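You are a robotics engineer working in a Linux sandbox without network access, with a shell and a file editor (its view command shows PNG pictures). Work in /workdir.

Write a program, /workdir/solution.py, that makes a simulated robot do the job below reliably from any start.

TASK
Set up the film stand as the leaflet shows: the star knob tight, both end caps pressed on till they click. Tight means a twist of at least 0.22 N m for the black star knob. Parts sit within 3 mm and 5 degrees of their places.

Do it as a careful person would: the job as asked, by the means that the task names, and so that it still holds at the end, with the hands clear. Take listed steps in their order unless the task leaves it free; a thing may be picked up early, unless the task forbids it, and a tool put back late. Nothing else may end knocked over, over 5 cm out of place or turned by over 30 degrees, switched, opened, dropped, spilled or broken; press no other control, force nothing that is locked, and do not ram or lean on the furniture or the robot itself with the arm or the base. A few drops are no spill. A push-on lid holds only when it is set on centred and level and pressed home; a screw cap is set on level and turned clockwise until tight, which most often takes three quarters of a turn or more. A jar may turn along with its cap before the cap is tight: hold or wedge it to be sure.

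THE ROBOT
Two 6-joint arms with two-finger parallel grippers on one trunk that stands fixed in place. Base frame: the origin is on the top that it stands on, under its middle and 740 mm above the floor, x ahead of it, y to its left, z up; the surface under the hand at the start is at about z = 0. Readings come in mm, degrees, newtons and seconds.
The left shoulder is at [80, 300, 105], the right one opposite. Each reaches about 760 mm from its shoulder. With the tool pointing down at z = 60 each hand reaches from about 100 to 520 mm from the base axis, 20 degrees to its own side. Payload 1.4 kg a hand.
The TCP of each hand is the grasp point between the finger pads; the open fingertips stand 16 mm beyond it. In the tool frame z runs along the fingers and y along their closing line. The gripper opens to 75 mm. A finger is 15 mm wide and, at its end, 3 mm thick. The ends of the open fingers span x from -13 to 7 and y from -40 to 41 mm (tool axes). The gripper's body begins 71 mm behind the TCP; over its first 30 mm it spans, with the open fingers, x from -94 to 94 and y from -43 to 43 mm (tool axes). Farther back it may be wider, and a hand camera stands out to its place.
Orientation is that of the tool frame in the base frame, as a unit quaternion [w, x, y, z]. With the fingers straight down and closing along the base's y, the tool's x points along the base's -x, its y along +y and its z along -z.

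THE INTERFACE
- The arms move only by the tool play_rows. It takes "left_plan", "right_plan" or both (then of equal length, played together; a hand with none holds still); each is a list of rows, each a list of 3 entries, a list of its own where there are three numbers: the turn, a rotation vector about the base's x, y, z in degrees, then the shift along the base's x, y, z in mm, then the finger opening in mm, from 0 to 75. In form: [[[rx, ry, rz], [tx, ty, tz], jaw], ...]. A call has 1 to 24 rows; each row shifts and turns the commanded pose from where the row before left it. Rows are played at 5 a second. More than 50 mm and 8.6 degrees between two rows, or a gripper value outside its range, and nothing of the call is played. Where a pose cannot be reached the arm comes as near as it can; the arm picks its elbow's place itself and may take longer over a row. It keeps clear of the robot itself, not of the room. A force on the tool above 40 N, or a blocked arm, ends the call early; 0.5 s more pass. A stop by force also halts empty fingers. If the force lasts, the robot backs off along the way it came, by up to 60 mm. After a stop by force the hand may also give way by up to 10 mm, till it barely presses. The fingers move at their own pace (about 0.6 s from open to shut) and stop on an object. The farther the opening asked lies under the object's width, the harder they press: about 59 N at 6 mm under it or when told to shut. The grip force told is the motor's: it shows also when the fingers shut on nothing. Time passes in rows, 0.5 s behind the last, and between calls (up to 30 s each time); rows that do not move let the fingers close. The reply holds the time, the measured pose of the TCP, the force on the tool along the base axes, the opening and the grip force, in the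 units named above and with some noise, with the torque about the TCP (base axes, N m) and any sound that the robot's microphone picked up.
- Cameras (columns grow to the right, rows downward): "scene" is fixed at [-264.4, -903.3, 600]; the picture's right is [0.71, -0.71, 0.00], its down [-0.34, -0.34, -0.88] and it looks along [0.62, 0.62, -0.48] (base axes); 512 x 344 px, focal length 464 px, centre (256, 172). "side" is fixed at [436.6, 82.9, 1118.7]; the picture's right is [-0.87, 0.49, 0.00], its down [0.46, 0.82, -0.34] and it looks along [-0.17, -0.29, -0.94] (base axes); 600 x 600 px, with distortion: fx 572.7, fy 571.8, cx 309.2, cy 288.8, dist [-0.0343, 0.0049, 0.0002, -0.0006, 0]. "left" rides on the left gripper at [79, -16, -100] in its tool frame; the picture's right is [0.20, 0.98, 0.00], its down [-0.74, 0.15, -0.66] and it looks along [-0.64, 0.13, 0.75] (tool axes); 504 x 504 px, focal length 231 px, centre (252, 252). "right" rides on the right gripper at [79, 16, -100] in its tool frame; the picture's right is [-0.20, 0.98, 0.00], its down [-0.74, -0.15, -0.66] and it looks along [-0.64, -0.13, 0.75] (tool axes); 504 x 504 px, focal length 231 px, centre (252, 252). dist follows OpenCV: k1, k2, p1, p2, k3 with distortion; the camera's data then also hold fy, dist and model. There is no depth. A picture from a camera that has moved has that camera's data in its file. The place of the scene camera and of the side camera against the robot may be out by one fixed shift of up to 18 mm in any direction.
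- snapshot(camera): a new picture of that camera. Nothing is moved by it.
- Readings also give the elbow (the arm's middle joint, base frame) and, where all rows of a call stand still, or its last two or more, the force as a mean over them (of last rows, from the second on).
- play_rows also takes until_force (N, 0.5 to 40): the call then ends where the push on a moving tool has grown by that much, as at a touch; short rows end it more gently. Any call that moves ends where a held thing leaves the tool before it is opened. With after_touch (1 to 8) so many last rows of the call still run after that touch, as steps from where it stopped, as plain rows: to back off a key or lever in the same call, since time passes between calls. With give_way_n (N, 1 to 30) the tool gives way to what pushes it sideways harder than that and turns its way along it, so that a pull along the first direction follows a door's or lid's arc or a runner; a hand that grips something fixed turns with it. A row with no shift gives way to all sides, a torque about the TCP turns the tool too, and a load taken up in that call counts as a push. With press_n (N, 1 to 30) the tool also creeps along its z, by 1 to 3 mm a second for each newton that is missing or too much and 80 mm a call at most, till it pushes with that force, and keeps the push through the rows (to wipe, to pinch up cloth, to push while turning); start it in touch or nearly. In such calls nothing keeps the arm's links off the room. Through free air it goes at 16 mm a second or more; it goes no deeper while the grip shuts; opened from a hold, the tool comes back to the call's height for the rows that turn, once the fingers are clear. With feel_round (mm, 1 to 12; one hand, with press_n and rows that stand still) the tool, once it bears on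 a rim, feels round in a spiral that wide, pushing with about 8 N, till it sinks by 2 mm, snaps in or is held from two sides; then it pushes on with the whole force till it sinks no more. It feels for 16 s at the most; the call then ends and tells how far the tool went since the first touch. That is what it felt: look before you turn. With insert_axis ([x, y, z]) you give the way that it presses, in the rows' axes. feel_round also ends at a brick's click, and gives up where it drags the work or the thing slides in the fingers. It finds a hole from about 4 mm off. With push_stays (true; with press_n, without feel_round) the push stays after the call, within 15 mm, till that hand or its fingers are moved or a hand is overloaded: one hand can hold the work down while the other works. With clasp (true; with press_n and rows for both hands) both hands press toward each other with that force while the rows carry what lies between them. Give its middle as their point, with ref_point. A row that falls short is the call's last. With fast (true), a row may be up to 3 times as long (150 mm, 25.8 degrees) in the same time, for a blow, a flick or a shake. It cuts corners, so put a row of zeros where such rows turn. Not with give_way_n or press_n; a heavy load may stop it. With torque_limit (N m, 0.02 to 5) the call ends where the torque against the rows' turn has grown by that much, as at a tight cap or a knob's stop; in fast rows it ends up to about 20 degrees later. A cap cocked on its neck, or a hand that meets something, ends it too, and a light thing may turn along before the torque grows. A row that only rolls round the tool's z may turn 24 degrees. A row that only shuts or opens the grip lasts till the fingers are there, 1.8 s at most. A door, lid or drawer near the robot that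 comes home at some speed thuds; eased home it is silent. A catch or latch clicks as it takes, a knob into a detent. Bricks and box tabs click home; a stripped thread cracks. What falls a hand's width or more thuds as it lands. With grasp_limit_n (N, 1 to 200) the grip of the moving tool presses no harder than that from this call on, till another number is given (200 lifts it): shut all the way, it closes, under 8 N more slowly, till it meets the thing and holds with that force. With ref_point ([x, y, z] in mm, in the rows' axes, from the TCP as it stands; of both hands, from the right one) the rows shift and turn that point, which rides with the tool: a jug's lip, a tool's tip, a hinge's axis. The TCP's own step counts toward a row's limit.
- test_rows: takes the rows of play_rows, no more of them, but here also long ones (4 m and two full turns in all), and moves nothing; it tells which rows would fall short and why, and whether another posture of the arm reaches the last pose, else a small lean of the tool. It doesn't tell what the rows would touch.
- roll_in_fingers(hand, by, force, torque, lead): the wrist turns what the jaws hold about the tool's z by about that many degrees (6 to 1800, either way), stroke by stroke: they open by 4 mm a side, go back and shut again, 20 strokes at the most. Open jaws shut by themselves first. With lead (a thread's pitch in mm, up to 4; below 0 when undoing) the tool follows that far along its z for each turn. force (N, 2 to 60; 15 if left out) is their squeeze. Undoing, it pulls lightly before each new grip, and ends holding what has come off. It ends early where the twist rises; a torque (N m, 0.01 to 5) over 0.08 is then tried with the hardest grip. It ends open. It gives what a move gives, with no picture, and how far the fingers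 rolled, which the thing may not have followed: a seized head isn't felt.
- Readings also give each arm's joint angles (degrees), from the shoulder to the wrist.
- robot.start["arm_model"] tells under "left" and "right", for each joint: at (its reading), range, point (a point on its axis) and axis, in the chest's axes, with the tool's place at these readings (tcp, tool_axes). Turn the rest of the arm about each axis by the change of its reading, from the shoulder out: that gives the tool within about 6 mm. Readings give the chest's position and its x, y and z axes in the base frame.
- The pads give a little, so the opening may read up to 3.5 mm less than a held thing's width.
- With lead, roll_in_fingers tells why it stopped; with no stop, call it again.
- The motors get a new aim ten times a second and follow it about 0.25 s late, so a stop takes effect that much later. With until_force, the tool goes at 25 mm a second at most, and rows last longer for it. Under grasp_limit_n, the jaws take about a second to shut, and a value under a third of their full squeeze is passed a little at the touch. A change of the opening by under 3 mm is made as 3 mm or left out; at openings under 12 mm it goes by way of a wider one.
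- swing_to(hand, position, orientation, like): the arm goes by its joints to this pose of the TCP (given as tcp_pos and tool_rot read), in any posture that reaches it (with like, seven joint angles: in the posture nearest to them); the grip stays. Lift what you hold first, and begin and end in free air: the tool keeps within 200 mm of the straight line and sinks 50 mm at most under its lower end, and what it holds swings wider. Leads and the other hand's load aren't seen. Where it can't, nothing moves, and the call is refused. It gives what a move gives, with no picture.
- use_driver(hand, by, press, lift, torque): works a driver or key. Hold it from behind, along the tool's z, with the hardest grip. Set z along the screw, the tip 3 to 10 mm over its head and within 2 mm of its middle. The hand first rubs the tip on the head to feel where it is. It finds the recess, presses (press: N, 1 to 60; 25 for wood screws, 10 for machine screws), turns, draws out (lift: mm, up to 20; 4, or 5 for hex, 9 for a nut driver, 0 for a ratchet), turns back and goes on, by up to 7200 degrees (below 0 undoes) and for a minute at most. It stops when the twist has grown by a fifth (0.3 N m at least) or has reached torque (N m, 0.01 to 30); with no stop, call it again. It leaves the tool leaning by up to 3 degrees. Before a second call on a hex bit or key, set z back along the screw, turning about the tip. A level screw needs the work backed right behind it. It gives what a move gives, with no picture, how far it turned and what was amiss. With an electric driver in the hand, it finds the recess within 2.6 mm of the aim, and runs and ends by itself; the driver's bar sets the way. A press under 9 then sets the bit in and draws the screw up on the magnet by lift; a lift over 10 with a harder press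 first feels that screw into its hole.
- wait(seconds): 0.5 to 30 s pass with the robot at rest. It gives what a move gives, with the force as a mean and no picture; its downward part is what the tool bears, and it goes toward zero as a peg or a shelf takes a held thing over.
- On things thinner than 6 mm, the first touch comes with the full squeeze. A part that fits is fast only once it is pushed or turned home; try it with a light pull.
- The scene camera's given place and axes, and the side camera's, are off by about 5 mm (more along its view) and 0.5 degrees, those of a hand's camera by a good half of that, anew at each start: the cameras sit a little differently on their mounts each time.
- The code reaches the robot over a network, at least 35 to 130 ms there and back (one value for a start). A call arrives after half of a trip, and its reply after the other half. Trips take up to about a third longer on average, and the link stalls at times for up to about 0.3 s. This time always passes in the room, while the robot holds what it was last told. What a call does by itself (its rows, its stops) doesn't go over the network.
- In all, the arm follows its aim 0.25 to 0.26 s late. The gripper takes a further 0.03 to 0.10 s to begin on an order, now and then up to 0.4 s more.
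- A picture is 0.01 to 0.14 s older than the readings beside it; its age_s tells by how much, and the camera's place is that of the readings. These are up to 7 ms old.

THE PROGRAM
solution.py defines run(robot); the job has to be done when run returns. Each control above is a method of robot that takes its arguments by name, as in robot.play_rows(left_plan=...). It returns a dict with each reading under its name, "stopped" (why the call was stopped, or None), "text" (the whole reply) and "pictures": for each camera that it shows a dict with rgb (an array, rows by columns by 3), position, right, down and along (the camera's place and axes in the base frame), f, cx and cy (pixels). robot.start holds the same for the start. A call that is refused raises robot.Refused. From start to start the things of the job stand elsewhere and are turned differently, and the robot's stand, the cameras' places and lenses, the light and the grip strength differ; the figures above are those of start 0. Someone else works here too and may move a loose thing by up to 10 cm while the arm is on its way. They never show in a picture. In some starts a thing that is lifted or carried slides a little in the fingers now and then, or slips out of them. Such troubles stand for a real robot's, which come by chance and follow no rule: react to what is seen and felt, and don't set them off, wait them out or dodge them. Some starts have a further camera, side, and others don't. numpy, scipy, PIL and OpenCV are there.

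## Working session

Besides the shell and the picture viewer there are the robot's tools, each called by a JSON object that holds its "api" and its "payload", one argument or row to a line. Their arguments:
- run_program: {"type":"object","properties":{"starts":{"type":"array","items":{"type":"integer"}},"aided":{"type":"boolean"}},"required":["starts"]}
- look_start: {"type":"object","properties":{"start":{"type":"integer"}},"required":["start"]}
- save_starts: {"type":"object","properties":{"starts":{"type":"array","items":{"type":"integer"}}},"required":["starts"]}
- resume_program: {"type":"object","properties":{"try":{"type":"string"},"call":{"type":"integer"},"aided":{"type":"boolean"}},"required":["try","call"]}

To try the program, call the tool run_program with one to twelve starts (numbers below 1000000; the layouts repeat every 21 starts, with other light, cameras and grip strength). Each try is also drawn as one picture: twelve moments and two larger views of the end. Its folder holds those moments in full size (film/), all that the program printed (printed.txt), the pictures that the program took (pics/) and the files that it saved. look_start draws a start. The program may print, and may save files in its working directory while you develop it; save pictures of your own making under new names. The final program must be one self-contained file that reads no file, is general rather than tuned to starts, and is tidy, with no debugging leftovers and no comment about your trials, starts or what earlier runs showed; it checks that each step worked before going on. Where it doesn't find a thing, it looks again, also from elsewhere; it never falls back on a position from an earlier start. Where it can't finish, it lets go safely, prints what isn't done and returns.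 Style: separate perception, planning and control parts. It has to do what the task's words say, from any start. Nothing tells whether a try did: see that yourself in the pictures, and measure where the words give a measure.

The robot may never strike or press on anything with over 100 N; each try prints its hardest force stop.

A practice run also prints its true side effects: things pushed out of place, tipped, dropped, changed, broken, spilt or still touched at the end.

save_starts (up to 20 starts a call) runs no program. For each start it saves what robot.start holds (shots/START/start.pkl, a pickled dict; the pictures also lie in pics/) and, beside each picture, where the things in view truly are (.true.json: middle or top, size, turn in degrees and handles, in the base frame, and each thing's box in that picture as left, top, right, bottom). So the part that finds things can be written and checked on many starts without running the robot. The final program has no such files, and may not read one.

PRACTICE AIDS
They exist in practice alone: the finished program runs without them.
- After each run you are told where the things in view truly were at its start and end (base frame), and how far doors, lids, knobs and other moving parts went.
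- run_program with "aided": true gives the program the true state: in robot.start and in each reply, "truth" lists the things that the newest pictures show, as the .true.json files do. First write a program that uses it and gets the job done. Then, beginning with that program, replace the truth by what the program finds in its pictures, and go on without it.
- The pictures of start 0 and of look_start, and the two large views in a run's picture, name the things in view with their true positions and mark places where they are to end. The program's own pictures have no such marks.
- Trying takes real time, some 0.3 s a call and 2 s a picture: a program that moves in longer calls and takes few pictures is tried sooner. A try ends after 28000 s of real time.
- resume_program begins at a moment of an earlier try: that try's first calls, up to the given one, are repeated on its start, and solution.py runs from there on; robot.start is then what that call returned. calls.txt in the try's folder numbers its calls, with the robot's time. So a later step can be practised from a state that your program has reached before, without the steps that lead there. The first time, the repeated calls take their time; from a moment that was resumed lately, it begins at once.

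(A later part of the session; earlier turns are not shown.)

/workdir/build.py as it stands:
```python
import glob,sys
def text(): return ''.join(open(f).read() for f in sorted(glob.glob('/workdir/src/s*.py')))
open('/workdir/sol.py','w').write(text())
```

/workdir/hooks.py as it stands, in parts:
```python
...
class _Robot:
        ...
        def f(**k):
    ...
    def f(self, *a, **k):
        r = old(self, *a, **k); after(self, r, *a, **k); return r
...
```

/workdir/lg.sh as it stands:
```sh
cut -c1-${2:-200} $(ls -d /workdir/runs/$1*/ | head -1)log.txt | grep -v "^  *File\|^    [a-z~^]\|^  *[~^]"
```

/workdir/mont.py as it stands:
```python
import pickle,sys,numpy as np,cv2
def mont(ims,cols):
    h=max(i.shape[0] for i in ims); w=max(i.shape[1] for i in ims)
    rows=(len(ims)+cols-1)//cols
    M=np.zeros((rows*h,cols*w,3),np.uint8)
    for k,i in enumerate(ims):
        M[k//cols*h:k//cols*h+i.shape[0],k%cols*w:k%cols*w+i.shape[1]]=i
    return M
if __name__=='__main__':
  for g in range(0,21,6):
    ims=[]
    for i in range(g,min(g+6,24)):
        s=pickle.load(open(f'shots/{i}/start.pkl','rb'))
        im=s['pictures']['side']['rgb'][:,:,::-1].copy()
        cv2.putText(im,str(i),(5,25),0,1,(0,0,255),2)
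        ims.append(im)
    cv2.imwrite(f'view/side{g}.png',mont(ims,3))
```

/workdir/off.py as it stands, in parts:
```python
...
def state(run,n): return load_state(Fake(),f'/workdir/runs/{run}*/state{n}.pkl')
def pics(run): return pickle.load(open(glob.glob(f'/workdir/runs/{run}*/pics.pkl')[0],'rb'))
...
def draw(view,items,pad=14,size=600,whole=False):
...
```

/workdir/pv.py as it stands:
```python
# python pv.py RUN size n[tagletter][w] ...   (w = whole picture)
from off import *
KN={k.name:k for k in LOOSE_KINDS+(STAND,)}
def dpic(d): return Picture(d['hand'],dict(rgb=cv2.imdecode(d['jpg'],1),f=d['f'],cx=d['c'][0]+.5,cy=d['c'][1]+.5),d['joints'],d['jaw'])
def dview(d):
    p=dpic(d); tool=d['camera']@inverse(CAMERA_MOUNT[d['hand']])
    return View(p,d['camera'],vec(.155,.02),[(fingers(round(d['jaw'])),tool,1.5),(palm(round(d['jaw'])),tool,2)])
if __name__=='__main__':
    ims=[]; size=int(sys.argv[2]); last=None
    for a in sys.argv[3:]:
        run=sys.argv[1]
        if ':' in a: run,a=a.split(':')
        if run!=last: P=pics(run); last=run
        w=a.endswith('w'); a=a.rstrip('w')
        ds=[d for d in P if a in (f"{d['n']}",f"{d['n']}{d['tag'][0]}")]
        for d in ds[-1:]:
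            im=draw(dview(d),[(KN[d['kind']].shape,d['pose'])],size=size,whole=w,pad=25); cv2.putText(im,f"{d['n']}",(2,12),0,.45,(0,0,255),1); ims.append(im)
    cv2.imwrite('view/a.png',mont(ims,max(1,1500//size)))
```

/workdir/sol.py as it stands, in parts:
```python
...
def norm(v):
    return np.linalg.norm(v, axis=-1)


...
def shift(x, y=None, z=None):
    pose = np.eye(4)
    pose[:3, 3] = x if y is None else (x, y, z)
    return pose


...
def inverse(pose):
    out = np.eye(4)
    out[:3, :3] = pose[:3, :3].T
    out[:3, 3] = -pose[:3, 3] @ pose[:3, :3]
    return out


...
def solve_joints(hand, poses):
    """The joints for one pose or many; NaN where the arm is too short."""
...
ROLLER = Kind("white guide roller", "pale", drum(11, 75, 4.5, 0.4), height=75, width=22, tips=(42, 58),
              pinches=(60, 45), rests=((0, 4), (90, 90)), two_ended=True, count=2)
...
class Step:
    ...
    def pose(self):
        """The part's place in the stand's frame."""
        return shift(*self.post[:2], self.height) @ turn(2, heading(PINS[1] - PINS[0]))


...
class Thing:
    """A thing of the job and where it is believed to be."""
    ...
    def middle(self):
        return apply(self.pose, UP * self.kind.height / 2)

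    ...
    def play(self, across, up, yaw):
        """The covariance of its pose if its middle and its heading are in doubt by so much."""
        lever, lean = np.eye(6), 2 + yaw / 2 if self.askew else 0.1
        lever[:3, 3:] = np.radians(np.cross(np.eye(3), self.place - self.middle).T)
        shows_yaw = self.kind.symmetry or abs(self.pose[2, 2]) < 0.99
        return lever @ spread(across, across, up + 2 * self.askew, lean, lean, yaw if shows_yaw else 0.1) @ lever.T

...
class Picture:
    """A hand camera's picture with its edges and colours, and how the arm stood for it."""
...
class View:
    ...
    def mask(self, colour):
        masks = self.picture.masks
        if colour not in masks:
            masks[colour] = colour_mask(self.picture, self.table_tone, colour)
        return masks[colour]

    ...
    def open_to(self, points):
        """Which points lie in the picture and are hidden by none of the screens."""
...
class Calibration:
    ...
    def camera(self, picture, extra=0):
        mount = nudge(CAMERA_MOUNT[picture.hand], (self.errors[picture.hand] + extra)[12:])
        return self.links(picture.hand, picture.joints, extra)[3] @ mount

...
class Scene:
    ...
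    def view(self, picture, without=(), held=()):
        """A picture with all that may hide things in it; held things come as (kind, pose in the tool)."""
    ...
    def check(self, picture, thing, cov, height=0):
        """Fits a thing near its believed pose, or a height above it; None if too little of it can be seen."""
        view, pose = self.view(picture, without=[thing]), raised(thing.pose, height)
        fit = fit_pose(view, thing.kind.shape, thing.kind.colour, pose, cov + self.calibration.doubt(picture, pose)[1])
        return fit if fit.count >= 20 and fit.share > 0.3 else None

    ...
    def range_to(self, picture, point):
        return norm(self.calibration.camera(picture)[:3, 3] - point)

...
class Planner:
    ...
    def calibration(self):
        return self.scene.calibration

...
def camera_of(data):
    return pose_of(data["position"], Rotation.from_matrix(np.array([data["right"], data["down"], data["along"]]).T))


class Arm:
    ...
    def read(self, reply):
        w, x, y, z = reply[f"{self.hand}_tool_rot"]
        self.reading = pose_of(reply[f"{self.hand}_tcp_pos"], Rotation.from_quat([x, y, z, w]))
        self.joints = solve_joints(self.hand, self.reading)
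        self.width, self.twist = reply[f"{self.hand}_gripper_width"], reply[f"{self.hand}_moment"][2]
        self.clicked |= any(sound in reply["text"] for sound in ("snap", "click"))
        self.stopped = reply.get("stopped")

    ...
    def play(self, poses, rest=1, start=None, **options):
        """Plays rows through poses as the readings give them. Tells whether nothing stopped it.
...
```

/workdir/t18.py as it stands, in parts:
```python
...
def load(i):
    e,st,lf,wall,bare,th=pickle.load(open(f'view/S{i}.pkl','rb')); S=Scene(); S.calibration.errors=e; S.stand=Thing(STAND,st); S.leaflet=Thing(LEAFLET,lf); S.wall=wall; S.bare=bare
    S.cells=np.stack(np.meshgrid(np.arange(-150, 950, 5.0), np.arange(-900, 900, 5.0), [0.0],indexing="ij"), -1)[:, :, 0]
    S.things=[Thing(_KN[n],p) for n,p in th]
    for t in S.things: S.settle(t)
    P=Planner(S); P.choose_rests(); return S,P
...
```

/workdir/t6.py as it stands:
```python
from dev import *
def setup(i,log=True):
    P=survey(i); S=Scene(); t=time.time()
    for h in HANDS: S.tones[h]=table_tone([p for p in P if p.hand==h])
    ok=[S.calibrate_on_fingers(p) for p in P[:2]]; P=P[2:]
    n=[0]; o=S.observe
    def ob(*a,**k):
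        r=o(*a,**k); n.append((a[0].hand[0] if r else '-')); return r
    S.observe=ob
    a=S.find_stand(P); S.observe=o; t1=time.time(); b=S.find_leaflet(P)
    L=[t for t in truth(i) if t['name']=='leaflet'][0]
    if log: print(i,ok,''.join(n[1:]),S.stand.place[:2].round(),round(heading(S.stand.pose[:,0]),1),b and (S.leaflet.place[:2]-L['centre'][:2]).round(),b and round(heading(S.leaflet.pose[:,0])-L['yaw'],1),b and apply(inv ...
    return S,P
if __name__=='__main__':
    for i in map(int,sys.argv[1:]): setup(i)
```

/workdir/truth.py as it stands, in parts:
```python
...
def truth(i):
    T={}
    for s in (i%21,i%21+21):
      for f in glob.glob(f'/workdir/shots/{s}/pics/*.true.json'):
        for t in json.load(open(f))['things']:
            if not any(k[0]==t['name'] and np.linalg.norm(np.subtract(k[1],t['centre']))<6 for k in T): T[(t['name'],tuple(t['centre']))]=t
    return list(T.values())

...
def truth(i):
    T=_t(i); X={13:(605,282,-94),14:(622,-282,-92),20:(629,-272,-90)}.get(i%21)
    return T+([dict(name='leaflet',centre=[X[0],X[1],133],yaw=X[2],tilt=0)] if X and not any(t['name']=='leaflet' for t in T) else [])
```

View /workdir/view/a.png

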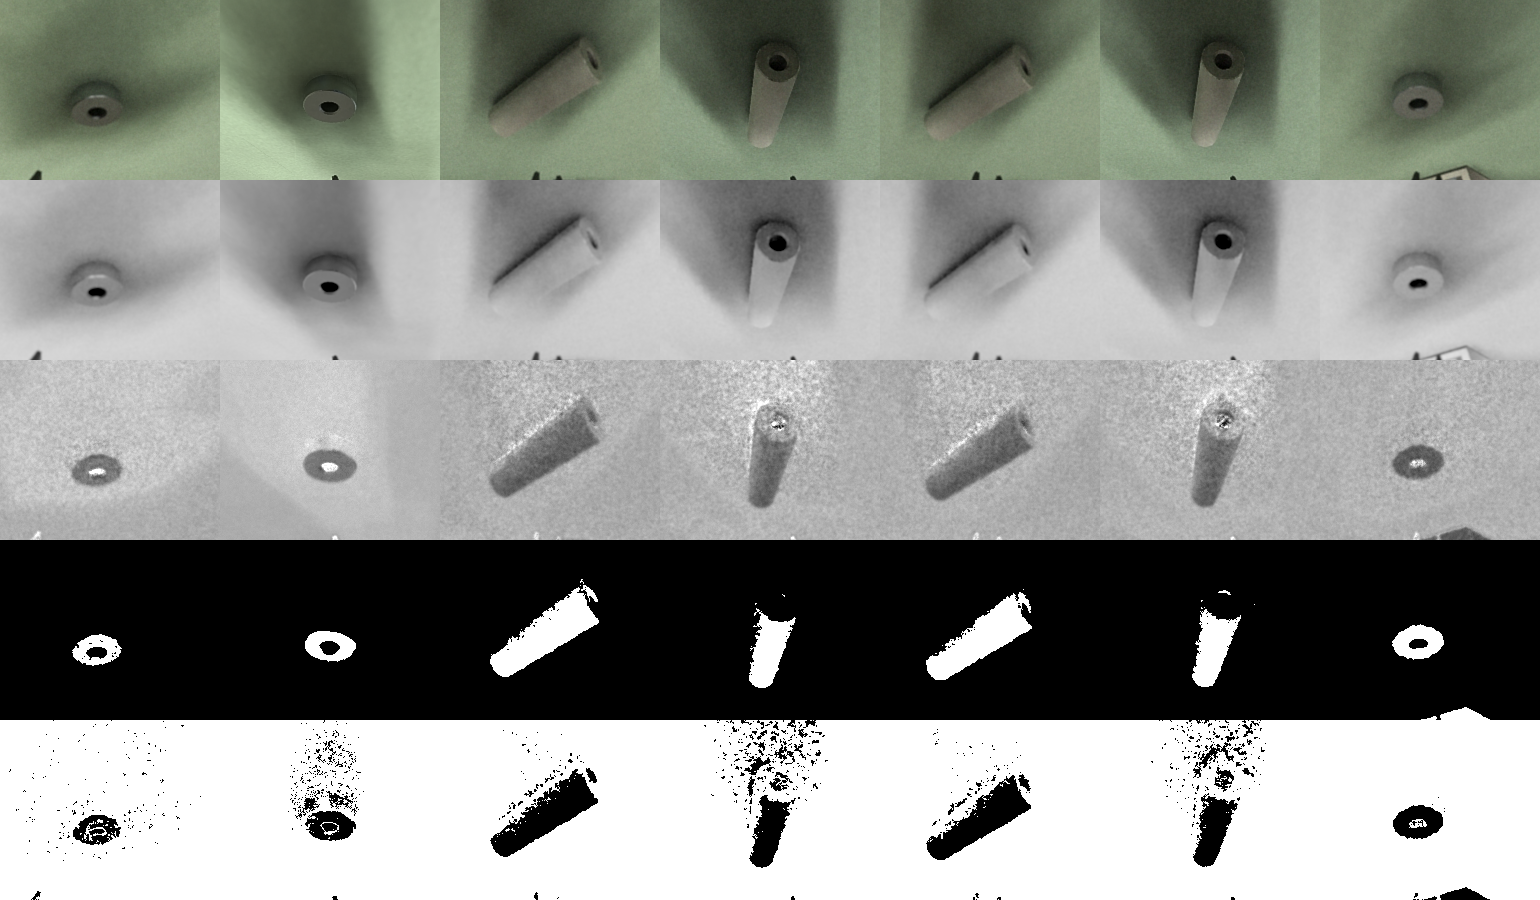

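```bash
cd /workdir && cat > t51.py <<'E'
from off import *
from pv import dpic
import re
for run in ('041_start69','041_start63','041_start67','041_start81'):
    P=pics(run); log=open(glob.glob(f'runs/{run}*/log.txt')[0]).read()
    ins=[int(x) for x in re.findall(r'\[(\d+) \d+s\] STATE inspect\n',log)]; outs=[int(x) for x in re.findall(r'\[(\d+) \d+s\] STATE inspected',log)]
    for a,b in zip(ins,outs):
        if a==b: continue
        J,ex=state(run,a); S=J.scene
        if 'index' not in ex: continue
        t=S.things[ex['index']]; _,ex2=state(run,b)
        ns=sorted({d['n'] for d in P if a<d['n']<=b and d['tag']=='look'})
        out=[]
        for n in ns:
            p=dpic(next(d for d in P if d['n']==n)); f=S.check(p,t,t.play(4,1,8))
            e=S.calibration.camera(p)[:3,3]-t.middle
            out.append(f"{n}: el{np.degrees(np.arcsin(e[2]/norm(e))):.0f} "+(f"s{f.support:.2f} t{f.tint:.2f}" if f else 'None'))
        tr=ex2.get('truth'); print(run[-2:],a,t.kind.name[-8:],t.middle.round(),round(t.angle),f'q{t.quality:.2f}',tr and (tr['centre'],tr['tilt']),*out,sep=' | ')
E
python -W ignore t51.py
```

```text
[56 0s] review white guide roller s0.35 tint0.47 [ 3.5 -6.9  0.8]
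[56 0s] review white guide roller s0.54 tint0.57 [  4.6 -11.1   0.3]
69 | 52 | e roller | [ 277. -403.   21.] | 90 | q0.66 | ([233.0, -487.0, 38.0], 0) | 54: el38 s0.35 t0.47 | 56: el53 s0.54 t0.57
[83 0s] review white guide roller s0.45 tint0.31 [-6.  -3.3  0.4]
[83 0s] review white guide roller s0.52 tint0.50 [  0.4 -11.9  -0.7]
69 | 78 | e roller | [ 280. -397.   21.] | 90 | q0.53 | ([233.0, -487.0, 38.0], 0) | 81: el37 s0.45 t0.31 | 83: el41 s0.52 t0.50
69 | 113 | ake disc | [ 472. -112.    5.] | 0 | q0.88 | ([470.0, -112.0, 5.0], 180) | 116: el34 s0.93 t0.96 | 119: el37 s0.95 t0.96
[189 0s] review red core plug s0.82 tint0.89 [ 0.6 -5.  -1.1]
69 | 183 | ore plug | [315.  97.  15.] | 0 | q0.81 | ([313.0, 95.0, 15.0], 0) | 186: el36 s0.82 t0.89 | 189: el36 s0.90 t0.94
[226 0s] review red core plug s0.91 tint0.96 [-0.6 -4.7 -1.8]
69 | 220 | ore plug | [ 305. -112.   21.] | 119 | q0.79 | ([304.0, -113.0, 21.0], 119) | 223: el33 s0.91 t0.96 | 226: el36 s0.91 t0.83
[250 0s] review red core plug s0.69 tint0.95 [ 4.5 -1.6 -1.6]
69 | 244 | ore plug | [349. -89.  15.] | 0 | q0.72 | ([347.0, -89.0, 15.0], 0) | 247: el35 s0.69 t0.95 | 250: el35 s0.91 t0.90
69 | 285 | ilm roll | [ 467. -267.   30.] | 0 | q0.76 | ([464.0, -267.0, 30.0], 0) | 287: el45 s0.77 t0.87 | 289: el63 s0.84 t0.69
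[330 0s] seat 0 yellow core plug s0.89 sh1.00 n223 [-3.6  2.   4.1]
[330 0s] seat 0 yellow core plug s0.89 sh1.00 n221 [-2.7  0.9  3.6]
69 | 325 | ore plug | [ 296. -241.   20.] | 163 | q0.66 | ([291.0, -239.0, 22.0], 163) | 328: el38 s0.89 t0.98 | 330: el41 s0.89 t0.95
[350 0s] review yellow core plug s0.78 tint0.99 [ -5.6 -13.2  -1.6]
[350 0s] review yellow core plug s0.81 tint0.98 [-9.5 -8.1 -0.7]
69 | 344 | ore plug | [211.  42.  21.] | 61 | q0.82 | ([202.0, 31.0, 21.0], 61) | 347: el34 s0.78 t0.99 | 350: el35 s0.81 t0.98
69 | 401 | ure ring | [327. 149.   5.] | 0 | q0.84 | ([325.0, 148.0, 5.0], 0) | 404: el34 s0.69 t0.36 | 407: el35 s0.80 t0.40
69 | 422 | ure ring | [327. 148.   5.] | 0 | q0.73 | ([325.0, 148.0, 5.0], 0) | 425: el34 s0.70 t0.31 | 428: el35 s0.77 t0.43
[128 0s] review yellow core plug s0.81 tint0.93 [-0.9 -4.9  2.5]
[128 0s] review yellow core plug s0.84 tint0.96 [-3.3  4.7 -0.1]
63 | 123 | ore plug | [110.  30.  15.] | 0 | q0.71 | ([108.0, 34.0, 15.0], 0) | 125: el37 s0.81 t0.93 | 128: el36 s0.84 t0.96
[169 0s] review steel pressure ring s0.73 tint0.50 [ 3.8 -5.   0.5]
63 | 163 | ure ring | [425.  40.   5.] | 0 | q0.82 | ([423.0, 40.0, 5.0], 0) | 166: el37 s0.73 t0.50 | 169: el34 s0.65 t0.48
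63 | 339 | e roller | [ 474. -253.   11.] | 90 | q0.81 | ([471.0, -250.0, 11.0], 90) | 341: el49 s0.83 t1.00 | 343: el63 s0.90 t0.99
[386 0s] review white guide roller s0.72 tint0.48 [ 1.  -3.3  2.4]
63 | 380 | e roller | [210.  41.  11.] | 90 | q0.85 | ([208.0, 44.0, 11.0], 90) | 383: el37 s0.72 t0.48 | 386: el34 s0.81 t0.48
[408 0s] review white guide roller s0.71 tint0.46 [-0.4 -6.2  2.7]
63 | 402 | e roller | [211.  44.  11.] | 90 | q0.74 | ([208.0, 44.0, 11.0], 90) | 405: el37 s0.71 t0.46 | 408: el33 s0.82 t0.48
[429 0s] review white guide roller s0.74 tint0.50 [-0.6 -7.3  2.3]
63 | 423 | e roller | [212.  44.  11.] | 90 | q0.76 | ([208.0, 44.0, 11.0], 90) | 426: el37 s0.74 t0.50 | 429: el34 s0.79 t0.49
[464 0s] review white guide roller s0.67 tint0.22 [-1.9 -7.3  1.1]
63 | 458 | e roller | [447. -41.  38.] | 0 | q0.66 | ([445.0, -42.0, 38.0], 0) | 461: el37 s0.67 t0.22 | 464: el34 s0.77 t0.20
[474 0s] seat 0 white guide roller s0.57 sh1.00 n122 [-9.8  2.5  1.1]
[474 0s] seat 0 white guide roller s0.37 sh0.99 n129 [-1.5 -0.2 -7.2]
63 | 466 | e roller | [ 251. -202.   24.] | 79 | q0.68 | ([350.0, -286.0, 50.0], 0) | 470: el54 s0.57 t0.58 | 474: el47 s0.37 t0.79
[516 0s] review tie bar s0.82 tint0.46 [3.1 3.2 1.1]
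63 | 510 | tie bar | [ 243. -206.    5.] | 0 | q0.82 | ([244.0, -201.0, 5.0], 0) | 513: el40 s0.82 t0.46 | 516: el49 s0.83 t0.47
[142 0s] review yellow core plug s0.82 tint0.99 [2.2 1.4 3.3]
67 | 138 | ore plug | [555. 132.  15.] | 180 | q0.79 | ([556.0, 132.0, 15.0], 180) | 140: el37 s0.88 t0.99 | 142: el57 s0.82 t0.99
[163 0s] review yellow core plug s0.82 tint0.96 [13.6 13.6  0.1]
[163 0s] review yellow core plug s0.74 tint0.97 [14.   5.5  0.6]
67 | 157 | ore plug | [109.  60.  21.] | 61 | q0.82 | ([126.0, 66.0, 21.0], 61) | 160: el36 s0.82 t0.96 | 163: el37 s0.74 t0.97
[182 0s] review yellow core plug s0.81 tint0.99 [-2.3 -5.2  1.2]
67 | 176 | ore plug | [84. 86. 21.] | 61 | q0.75 | ([86.0, 83.0, 21.0], 61) | 179: el43 s0.81 t0.99 | 182: el50 s0.80 t0.94
[201 0s] review yellow core plug s0.86 tint0.98 [-1.2 -4.3  1.7]
67 | 195 | ore plug | [85. 85. 21.] | 61 | q0.71 | ([86.0, 83.0, 21.0], 61) | 198: el43 s0.86 t0.98 | 201: el50 s0.73 t0.94
67 | 211 | ore plug | [79. 67. 21.] | 61 | q0.72 | ([81.0, 64.0, 21.0], 61) | 214: el38 s0.86 t0.99 | 217: el46 s0.84 t0.99
[237 0s] review yellow core plug s0.86 tint0.93 [2.  7.5 1.6]
67 | 232 | ore plug | [126.  16.  15.] | 0 | q0.83 | ([132.0, 17.0, 15.0], 0) | 234: el36 s0.86 t0.93 | 237: el37 s0.89 t0.99
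[296 0s] review black star knob s0.77 tint1.00 [-4.9 -1.7  1.4]
[296 0s] review black star knob s0.78 tint0.97 [-2.4  5.6  1.4]
67 | 291 | tar knob | [121. -63.  12.] | 0 | q0.75 | ([120.0, -63.0, 12.0], 0) | 293: el36 s0.77 t1.00 | 296: el38 s0.78 t0.97
[316 0s] review black star knob s0.77 tint1.00 [-4.7 -2.6  0.4]
[316 0s] review black star knob s0.75 tint1.00 [-2.9  4.1 -0.1]
67 | 311 | tar knob | [  90. -126.   12.] | 180 | q0.75 | ([90.0, -126.0, 12.0], 180) | 313: el36 s0.77 t1.00 | 316: el54 s0.75 t1.00
[338 0s] review black star knob s0.83 tint0.94 [-8.2 16.9 -0.3]
[338 0s] review black star knob s0.69 tint0.97 [-6.5  9.9 -0.8]
67 | 332 | tar knob | [109.  59.  22.] | 90 | q0.72 | ([104.0, 69.0, 21.0], 90) | 335: el37 s0.83 t0.94 | 338: el37 s0.69 t0.97
[358 0s] review black star knob s0.82 tint0.92 [-3.3  6.7 -0.3]
67 | 352 | tar knob | [110.  62.  22.] | 90 | q0.73 | ([110.0, 62.0, 21.0], 90) | 355: el35 s0.82 t0.92 | 358: el38 s0.82 t1.00
[379 0s] review black star knob s0.77 tint1.00 [ 3.3 -9.8  0.3]
67 | 374 | tar knob | [131. -25.  12.] | 0 | q0.81 | ([136.0, -32.0, 12.0], 0) | 376: el36 s0.69 t0.78 | 379: el36 s0.77 t1.00
[496 0s] review white guide roller s0.73 tint0.49 [-0.9 -3.8  1.5]
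67 | 491 | e roller | [232. -15.  38.] | 0 | q0.72 | ([234.0, -18.0, 38.0], 0) | 493: el36 s0.86 t0.46 | 496: el36 s0.73 t0.49
[536 0s] review white guide roller s0.81 tint0.72 [4.3 2.3 0.8]
67 | 531 | e roller | [424.  22.  11.] | 90 | q0.74 | ([428.0, 20.0, 11.0], 90) | 533: el35 s0.81 t0.72 | 536: el52 s0.80 t0.84
67 | 601 | tie bar | [268. 139.   5.] | 0 | q0.81 | None | 604: el35 s0.86 t0.54 | 607: el45 s0.91 t0.48
67 | 610 | tie bar | [267. 140.   5.] | 0 | q0.86 | None | 613: el36 s0.91 t0.54 | 616: el44 s0.88 t0.48
67 | 619 | tie bar | [268. 140.   5.] | 0 | q0.86 | None | 622: el36 s0.90 t0.54 | 625: el45 s0.94 t0.47
67 | 628 | tie bar | [268. 139.   5.] | 0 | q0.85 | None | 631: el36 s0.90 t0.53 | 634: el45 s0.92 t0.48
67 | 637 | tie bar | [268. 140.   5.] | 0 | q0.86 | None | 640: el36 s0.87 t0.54 | 643: el45 s0.89 t0.48
67 | 646 | tie bar | [267. 140.   5.] | 0 | q0.85 | None | 649: el36 s0.87 t0.53 | 652: el45 s0.92 t0.48
67 | 654 | tie bar | [266. 140.   5.] | 0 | q0.72 | None | 657: el36 s0.86 t0.54 | 660: el44 s0.89 t0.49
67 | 662 | tie bar | [267. 140.   5.] | 0 | q0.62 | None | 665: el36 s0.87 t0.54 | 668: el45 s0.89 t0.49
67 | 671 | tie bar | [267. 140.   5.] | 0 | q0.66 | None | 674: el37 s0.85 t0.53 | 677: el44 s0.90 t0.48
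67 | 680 | tie bar | [268. 140.   5.] | 0 | q0.66 | None | 683: el36 s0.86 t0.54 | 686: el45 s0.92 t0.48
67 | 689 | tie bar | [268. 140.   5.] | 0 | q0.67 | None | 692: el37 s0.86 t0.54 | 695: el45 s0.89 t0.48
81 | 66 | ake disc | [358. 437.   5.] | 0 | q0.87 | ([357.0, 434.0, 5.0], 0) | 68: el35 s0.94 t0.98 | 70: el56 s0.96 t0.99
81 | 111 | ore plug | [289. 421.  15.] | 0 | q0.79 | ([288.0, 417.0, 15.0], 0) | 113: el35 s0.87 t0.97 | 115: el57 s0.86 t0.91
[165 0s] review black film roll s0.91 tint0.93 [ 3.8  1.4 -1.8]
81 | 161 | ilm roll | [180. 304.  30.] | 0 | q0.79 | ([182.0, 303.0, 30.0], 180) | 163: el67 s0.85 t0.89 | 165: el64 s0.91 t0.93
81 | 228 | ure ring | [458. 346.   5.] | 0 | q0.80 | ([456.0, 345.0, 5.0], 0) | 230: el49 s0.90 t0.56 | 232: el63 s0.93 t0.72
81 | 244 | ure ring | [456. 345.   5.] | 0 | q0.86 | ([455.0, 343.0, 5.0], 0) | 246: el49 s0.85 t0.60 | 248: el63 s0.94 t0.73
81 | 403 | e roller | [395. 111.  38.] | 0 | q0.86 | ([390.0, 110.0, 38.0], 0) | 405: el35 s0.83 t0.46 | 408: el35 s0.86 t0.63
[448 0s] review white guide roller s0.72 tint0.54 [7.6 3.9 1.7]
81 | 442 | e roller | [465.  55.  38.] | 0 | q0.75 | ([465.0, 55.0, 38.0], 0) | 445: el35 s0.72 t0.54 | 448: el35 s0.82 t0.78
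81 | 484 | tie bar | [253. 151.   5.] | 0 | q0.84 | ([250.0, 148.0, 5.0], 0) | 486: el35 s0.79 t0.52 | 489: el36 s0.75 t0.76
[530 0s] review green end cap s1.00 tint0.68 [ 6.6  5.7 -0.5]
[530 0s] review green end cap s1.00 tint1.00 [ 3.4 -1.5 -1.6]
81 | 524 |  end cap | [295.  82.   8.] | 0 | q0.89 | ([295.0, 82.0, 8.0], 0) | 527: el35 s1.00 t0.68 | 530: el34 s1.00 t1.00
[570 0s] review green end cap s0.34 tint0.79 [-3.6 -2.2 -0. ]
81 | 566 |  end cap | [496. 172.   8.] | 90 | q0.88 | ([494.0, 168.0, 8.0], 0) | 568: el47 s0.81 t0.96 | 570: el64 s0.34 t0.79
```

```bash
cd /workdir && bash lg.sh 041_start69 220 | head -40; cat t44.py; cat t8.py
```

```text
[52 74s] parts 11 ['white guide roller']
[52 74s] parts 12 [] | white guide roller [ 277. -403.   21.] a90 q0.66 TRUE [233.0, -487.0, 38.0] a0
[52 74s] STATE inspect
[54 106s] look right [-31. -39. 145.  32.   2. -13.]
[56 112s] look right [ -5. -45. 155.  31. -14.  84.]
[56 112s] parts 11 ['white guide roller']
[56 112s] STATE inspected
[58 121s] look right [-90.  -1.  81.  74.  -1.  60.]
[58 121s] parts 11 ['white guide roller']
[61 128s] look left [ 90.  -0.  81.  75.   0. -60.]
[61 128s] parts 11 ['white guide roller']
[64 136s] look left [-90.  20.  60.  70.   0. 108.]
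[64 136s] parts 11 ['white guide roller']
[67 147s] look right [  90.   20.   60.   70.    0. -108.]
[67 147s] parts 11 ['white guide roller']
[69 155s] look right [-18.   0.  79.  76.  -0.  59.]
[69 155s] parts 11 ['white guide roller']
[71 161s] look right [  0.   0.  80.  75.   0. -59.]
[71 161s] parts 11 ['white guide roller']
[73 165s] look right [  0.  19.  62.  69.  -0. -60.]
[73 165s] review black film roll s0.90 tint0.64 [-0.8  6.1  0.2]
[73 165s] parts 11 ['white guide roller']
[75 171s] look right [18. 21. 59. 71. -0. 59.]
[75 171s] parts 11 ['white guide roller']
[78 179s] look left [-54.  20.  60.  70.   0. -60.]
[78 179s] parts 12 [] | white guide roller [ 280. -397.   21.] a90 q0.53 TRUE [233.0, -487.0, 38.0] a0
[78 179s] STATE inspect
[81 188s] look right [-29. -38. 146.  31.   1. -15.]
[83 193s] look right [ -9. -41. 149.  32. -10.  49.]
[83 193s] parts 11 ['white guide roller']
[83 193s] STATE inspected
[85 201s] look right [-0. -0. 80. 74. -0. 60.]
[85 201s] parts 11 ['white guide roller']
[88 210s] look right [-90.  -1.  81.  74.   0. -60.]
[88 210s] parts 11 ['white guide roller']
[90 215s] look right [ 18.  19.  61.  69.  -0. -61.]
[90 215s] parts 11 ['white guide roller']
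[90 215s] STATE survey
[90 215s] PLAN cork brake disc [486.82 -21.6    0.  ] right tilt 16 cost 8.4 lift 80/125 back 0 skew 0 from 0deg/tool 16
[92 222s] obs cork brake disc s0.92 sh1.00 [484.4 -17.8   1.1] [484.3 -17.9   0.9]
from t8 import *
import t8,t6,truth as T
t8.truth=t6.truth=lambda i:T.truth(i%21)
for i in map(int,sys.argv[1:]):
    S,P=setup(i); t=time.time(); S.map_table(P); S.find_parts(P,fallen=False); m=S.missing(); print(i,S.tones,check(i,S),f'{time.time()-t:.0f}s',flush=True)
    cv2.imwrite('view/a.png',mont([cv2.resize(p.rgb[...,::-1].clip(0,255).astype(np.uint8),(360,360)) for p in P if p.hand=='left'][:8],4))
from t6 import *
def check(i,S):
    o=[];E=[]
    for t in truth(i):
        if t['name']=='leaflet': continue
        c=[x for x in S.things if x.kind.name==t['name']]; x=min(c,key=lambda x:norm(x.middle-t['centre'])) if c else None
        nm=t['name'].split()[-1] if 'plug' not in t['name'] else t['name'][:3]
        if x is None or norm(x.middle-t['centre'])>25: o.append(f"MISS-{nm}{t['centre'][:2]}")
        else:
            E.append(x.middle-t['centre'])
            if x.quality<.62: o.append(f'{nm}:{x.quality:.2f},dz{E[-1][2]:.0f}')
    seen=[]
    for x in sorted(S.things,key=lambda x:-x.quality):
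        if x.quality>.5 and (x in S.things or all(norm(x.middle-s)>20 for s in seen)) and not any(t['name']==x.kind.name and norm(x.middle-t['centre'])<20 for t in truth(i)):
            seen.append(x.middle); q=[f'{y.kind.name[-3:]}{y.quality:.2f}' for y in S.things if y is not x and norm(y.middle-x.middle)<45]
            if x in S.things or not q or x.quality>float(q[0][3:])-.04: o.append(f"{'FALSE' if x in S.things else 'alt'}-{x.kind.name.split()[-1]}{x.middle.round()}:{x.quality:.2f}{''.join(q)}")
    return ' '.join(o)+f' | err {np.mean(E,0).round()} max {norm(np.array(E)).max():.0f}'
if __name__=='__main__':
  for i in map(int,sys.argv[1:]):
    S,P=setup(i,False); t=time.time(); S.map_table(P); S.find_parts(P,fallen=False); m=S.missing(); S.find_parts(P); m and print("   second:",[k.name for k in m]); pickle.dump((S.calibration.errors,S.stand.pose,S.leaflet.pose,S.wall,S.bare,[(t.kind.name,t.pose) for t in S.things]),open(f'view/S{i}.pkl','wb')); print(i,check(i,S),f'{time.time()-t:.0f}s',flush=True)
```

```bash
cd /workdir && cat t6.py truth.py | head -60; cat > t52.py <<'E'
from off import *
import truth as T
J,_=state('041_start69',90)
for t in J.scene.things: print(t.kind.name,t.middle.round(),round(t.quality,2))
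for t in T.truth(6): print(t['name'],t['centre'])
E
python -W ignore t52.py; ls runs/041_start69* | head -30; ls runs/041_start69/pics | head -40
```

```text
from dev import *
def setup(i,log=True):
    P=survey(i); S=Scene(); t=time.time()
    for h in HANDS: S.tones[h]=table_tone([p for p in P if p.hand==h])
    ok=[S.calibrate_on_fingers(p) for p in P[:2]]; P=P[2:]
    n=[0]; o=S.observe
    def ob(*a,**k):
        r=o(*a,**k); n.append((a[0].hand[0] if r else '-')); return r
    S.observe=ob
    a=S.find_stand(P); S.observe=o; t1=time.time(); b=S.find_leaflet(P)
    L=[t for t in truth(i) if t['name']=='leaflet'][0]
    if log: print(i,ok,''.join(n[1:]),S.stand.place[:2].round(),round(heading(S.stand.pose[:,0]),1),b and (S.leaflet.place[:2]-L['centre'][:2]).round(),b and round(heading(S.leaflet.pose[:,0])-L['yaw'],1),b and apply(inverse(S.stand.pose),S.leaflet.place)[:2].round(),S.tones['left'],f'{t1-t:.1f} {time.time()-t1:.1f}',flush=True)
    return S,P
if __name__=='__main__':
    for i in map(int,sys.argv[1:]): setup(i)
import json,glob,numpy as np
def truth(i):
    T={}
    for s in (i%21,i%21+21):
      for f in glob.glob(f'/workdir/shots/{s}/pics/*.true.json'):
        for t in json.load(open(f))['things']:
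            if not any(k[0]==t['name'] and np.linalg.norm(np.subtract(k[1],t['centre']))<6 for k in T): T[(t['name'],tuple(t['centre']))]=t
    return list(T.values())

_t=truth
def truth(i):
    T=_t(i); X={13:(605,282,-94),14:(622,-282,-92),20:(629,-272,-90)}.get(i%21)
    return T+([dict(name='leaflet',centre=[X[0],X[1],133],yaw=X[2],tilt=0)] if X and not any(t['name']=='leaflet' for t in T) else [])
green end cap [ 181. -303.    8.] 0.96
green end cap [ 151. -499.    8.] 0.95
cork brake disc [487. -22.   5.] 0.95
tie bar [ 283. -413.    5.] 0.91
yellow core plug [ 249. -269.   15.] 0.89
steel pressure ring [329. 149.   5.] 0.79
black star knob [ 310. -665.   12.] 0.81
white guide roller [ 429. -573.   38.] 0.77
roller holder [ 420. -487.   20.] 0.77
red core plug [303.  39.  15.] 0.73
black film roll [ 462. -263.   30.] 0.69
cork brake disc [486.0, -20.0, 5.0]
red core plug [301.0, 41.0, 15.0]
black film roll [461.0, -267.0, 30.0]
yellow core plug [249.0, -268.0, 15.0]
steel pressure ring [325.0, 150.0, 5.0]
white guide roller [429.0, -571.0, 38.0]
white guide roller [233.0, -487.0, 38.0]
tie bar [283.0, -412.0, 5.0]
black star knob [310.0, -661.0, 12.0]
green end cap [182.0, -303.0, 8.0]
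green end cap [148.0, -496.0, 8.0]
roller holder [420.0, -485.0, 20.0]
leaflet [633.0, -295.0, 133.0]
calls.txt
film
film.png
log.txt
pics
pics.pkl
printed.txt
solution.py
state104.pkl
state113.pkl
state119.pkl
state165.pkl
state178.pkl
state181.pkl
state183.pkl
state189.pkl
state201.pkl
state209.pkl
state212.pkl
state220.pkl
state226.pkl
state235.pkl
state239.pkl
state244.pkl
state250.pkl
state258.pkl
state271.pkl
state279.pkl
state283.pkl
state285.pkl
000_left.json
000_left.png
000_right.json
000_right.png
000_scene.json
000_scene.png
000_side.json
000_side.png
010_left.json
010_left.png
012_left.json
012_left.png
014_left.json
014_left.png
017_left.json
017_left.png
020_left.json
020_left.png
022_left.json
022_left.png
024_left.json
024_left.png
026_right.json
026_right.png
029_right.json
029_right.png
031_right.json
031_right.png
034_right.json
034_right.png
037_right.json
037_right.png
039_right.json
039_right.png
041_right.json
041_right.png
044_left.json
044_left.png
046_left.json
046_left.png
```

```bash
cd /workdir && cat >> off.py <<'E'
import json
def raw_pics(run,J,lo=1,hi=10**6,jaw=10):
    out=[]
    for f in sorted(glob.glob(f'/workdir/runs/{run}*/pics/*_[lr]*.json')):
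        n=int(f.split('/')[-1][:3]); hand=f.split('_')[-1][:-5]
        if not lo<=n<=hi: continue
        d=json.load(open(f)); d['rgb']=cv2.imread(f[:-4]+'png')[...,::-1]; a=J.arms[hand]
        p=Picture(hand,d,solve_joints(hand,camera_of(d)@inverse(a.mount)),jaw,a.cast); p.n=n; out.append(p)
    return out
E
cat > t52.py <<'E'
from off import *
J,_=state('041_start69',90); S=J.scene
t=Thing(ROLLER,shift(234,-488,0)); ims=[]
for p in raw_pics('041_start69',J,1,90):
    v=S.view(p)
    if v.open_to(t.inside).mean()<.4: continue
    f=S.check(p,t,t.play(4,1,1))
    if not f: continue
    print(p.n,p.hand,round(S.range_to(p,t.middle)),f's{f.support:.2f} t{f.tint:.2f} sh{f.share:.2f}',f.pose[:3,3].round())
    a=draw(v,[(ROLLER.shape,f.pose)],size=250,pad=20); q=Picture(p.hand,dict(rgb=np.uint8(np.dstack([v.mask('pale')]*3)*255),f=p.focal,cx=p.centre[0]+.5,cy=p.centre[1]+.5),p.joints,10)
    ims+=[a,draw(replace(v,picture=q),[(ROLLER.shape,f.pose)],size=250,pad=20)]
cv2.imwrite('view/a.png',mont(ims,6))
E
python -W ignore t52.py
```

```text
17 left 723 s0.92 t0.21 sh1.00 [ 232. -487.   -1.]
20 left 789 s0.85 t0.22 sh1.00 [ 233. -488.    0.]
26 right 475 s0.90 t0.00 sh0.38 [ 232. -488.   -0.]
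29 right 524 s0.94 t0.17 sh0.63 [ 232. -489.    0.]
31 right 561 s0.94 t0.31 sh1.00 [ 232. -489.    0.]
34 right 584 s0.89 t0.23 sh1.00 [ 231. -489.   -0.]
57 right 359 s0.92 t0.45 sh1.00 [ 232. -489.   -0.]
59 right 398 s0.88 t0.30 sh1.00 [ 233. -489.   -0.]
62 right 426 s0.95 t0.40 sh1.00 [ 234. -487.   -0.]
66 right 197 s0.95 t0.19 sh1.00 [ 236. -487.    2.]
80 left 543 s0.65 t0.68 sh1.00 [ 232. -490.    0.]
89 right 428 s0.95 t0.26 sh1.00 [ 233. -486.   -0.]
```

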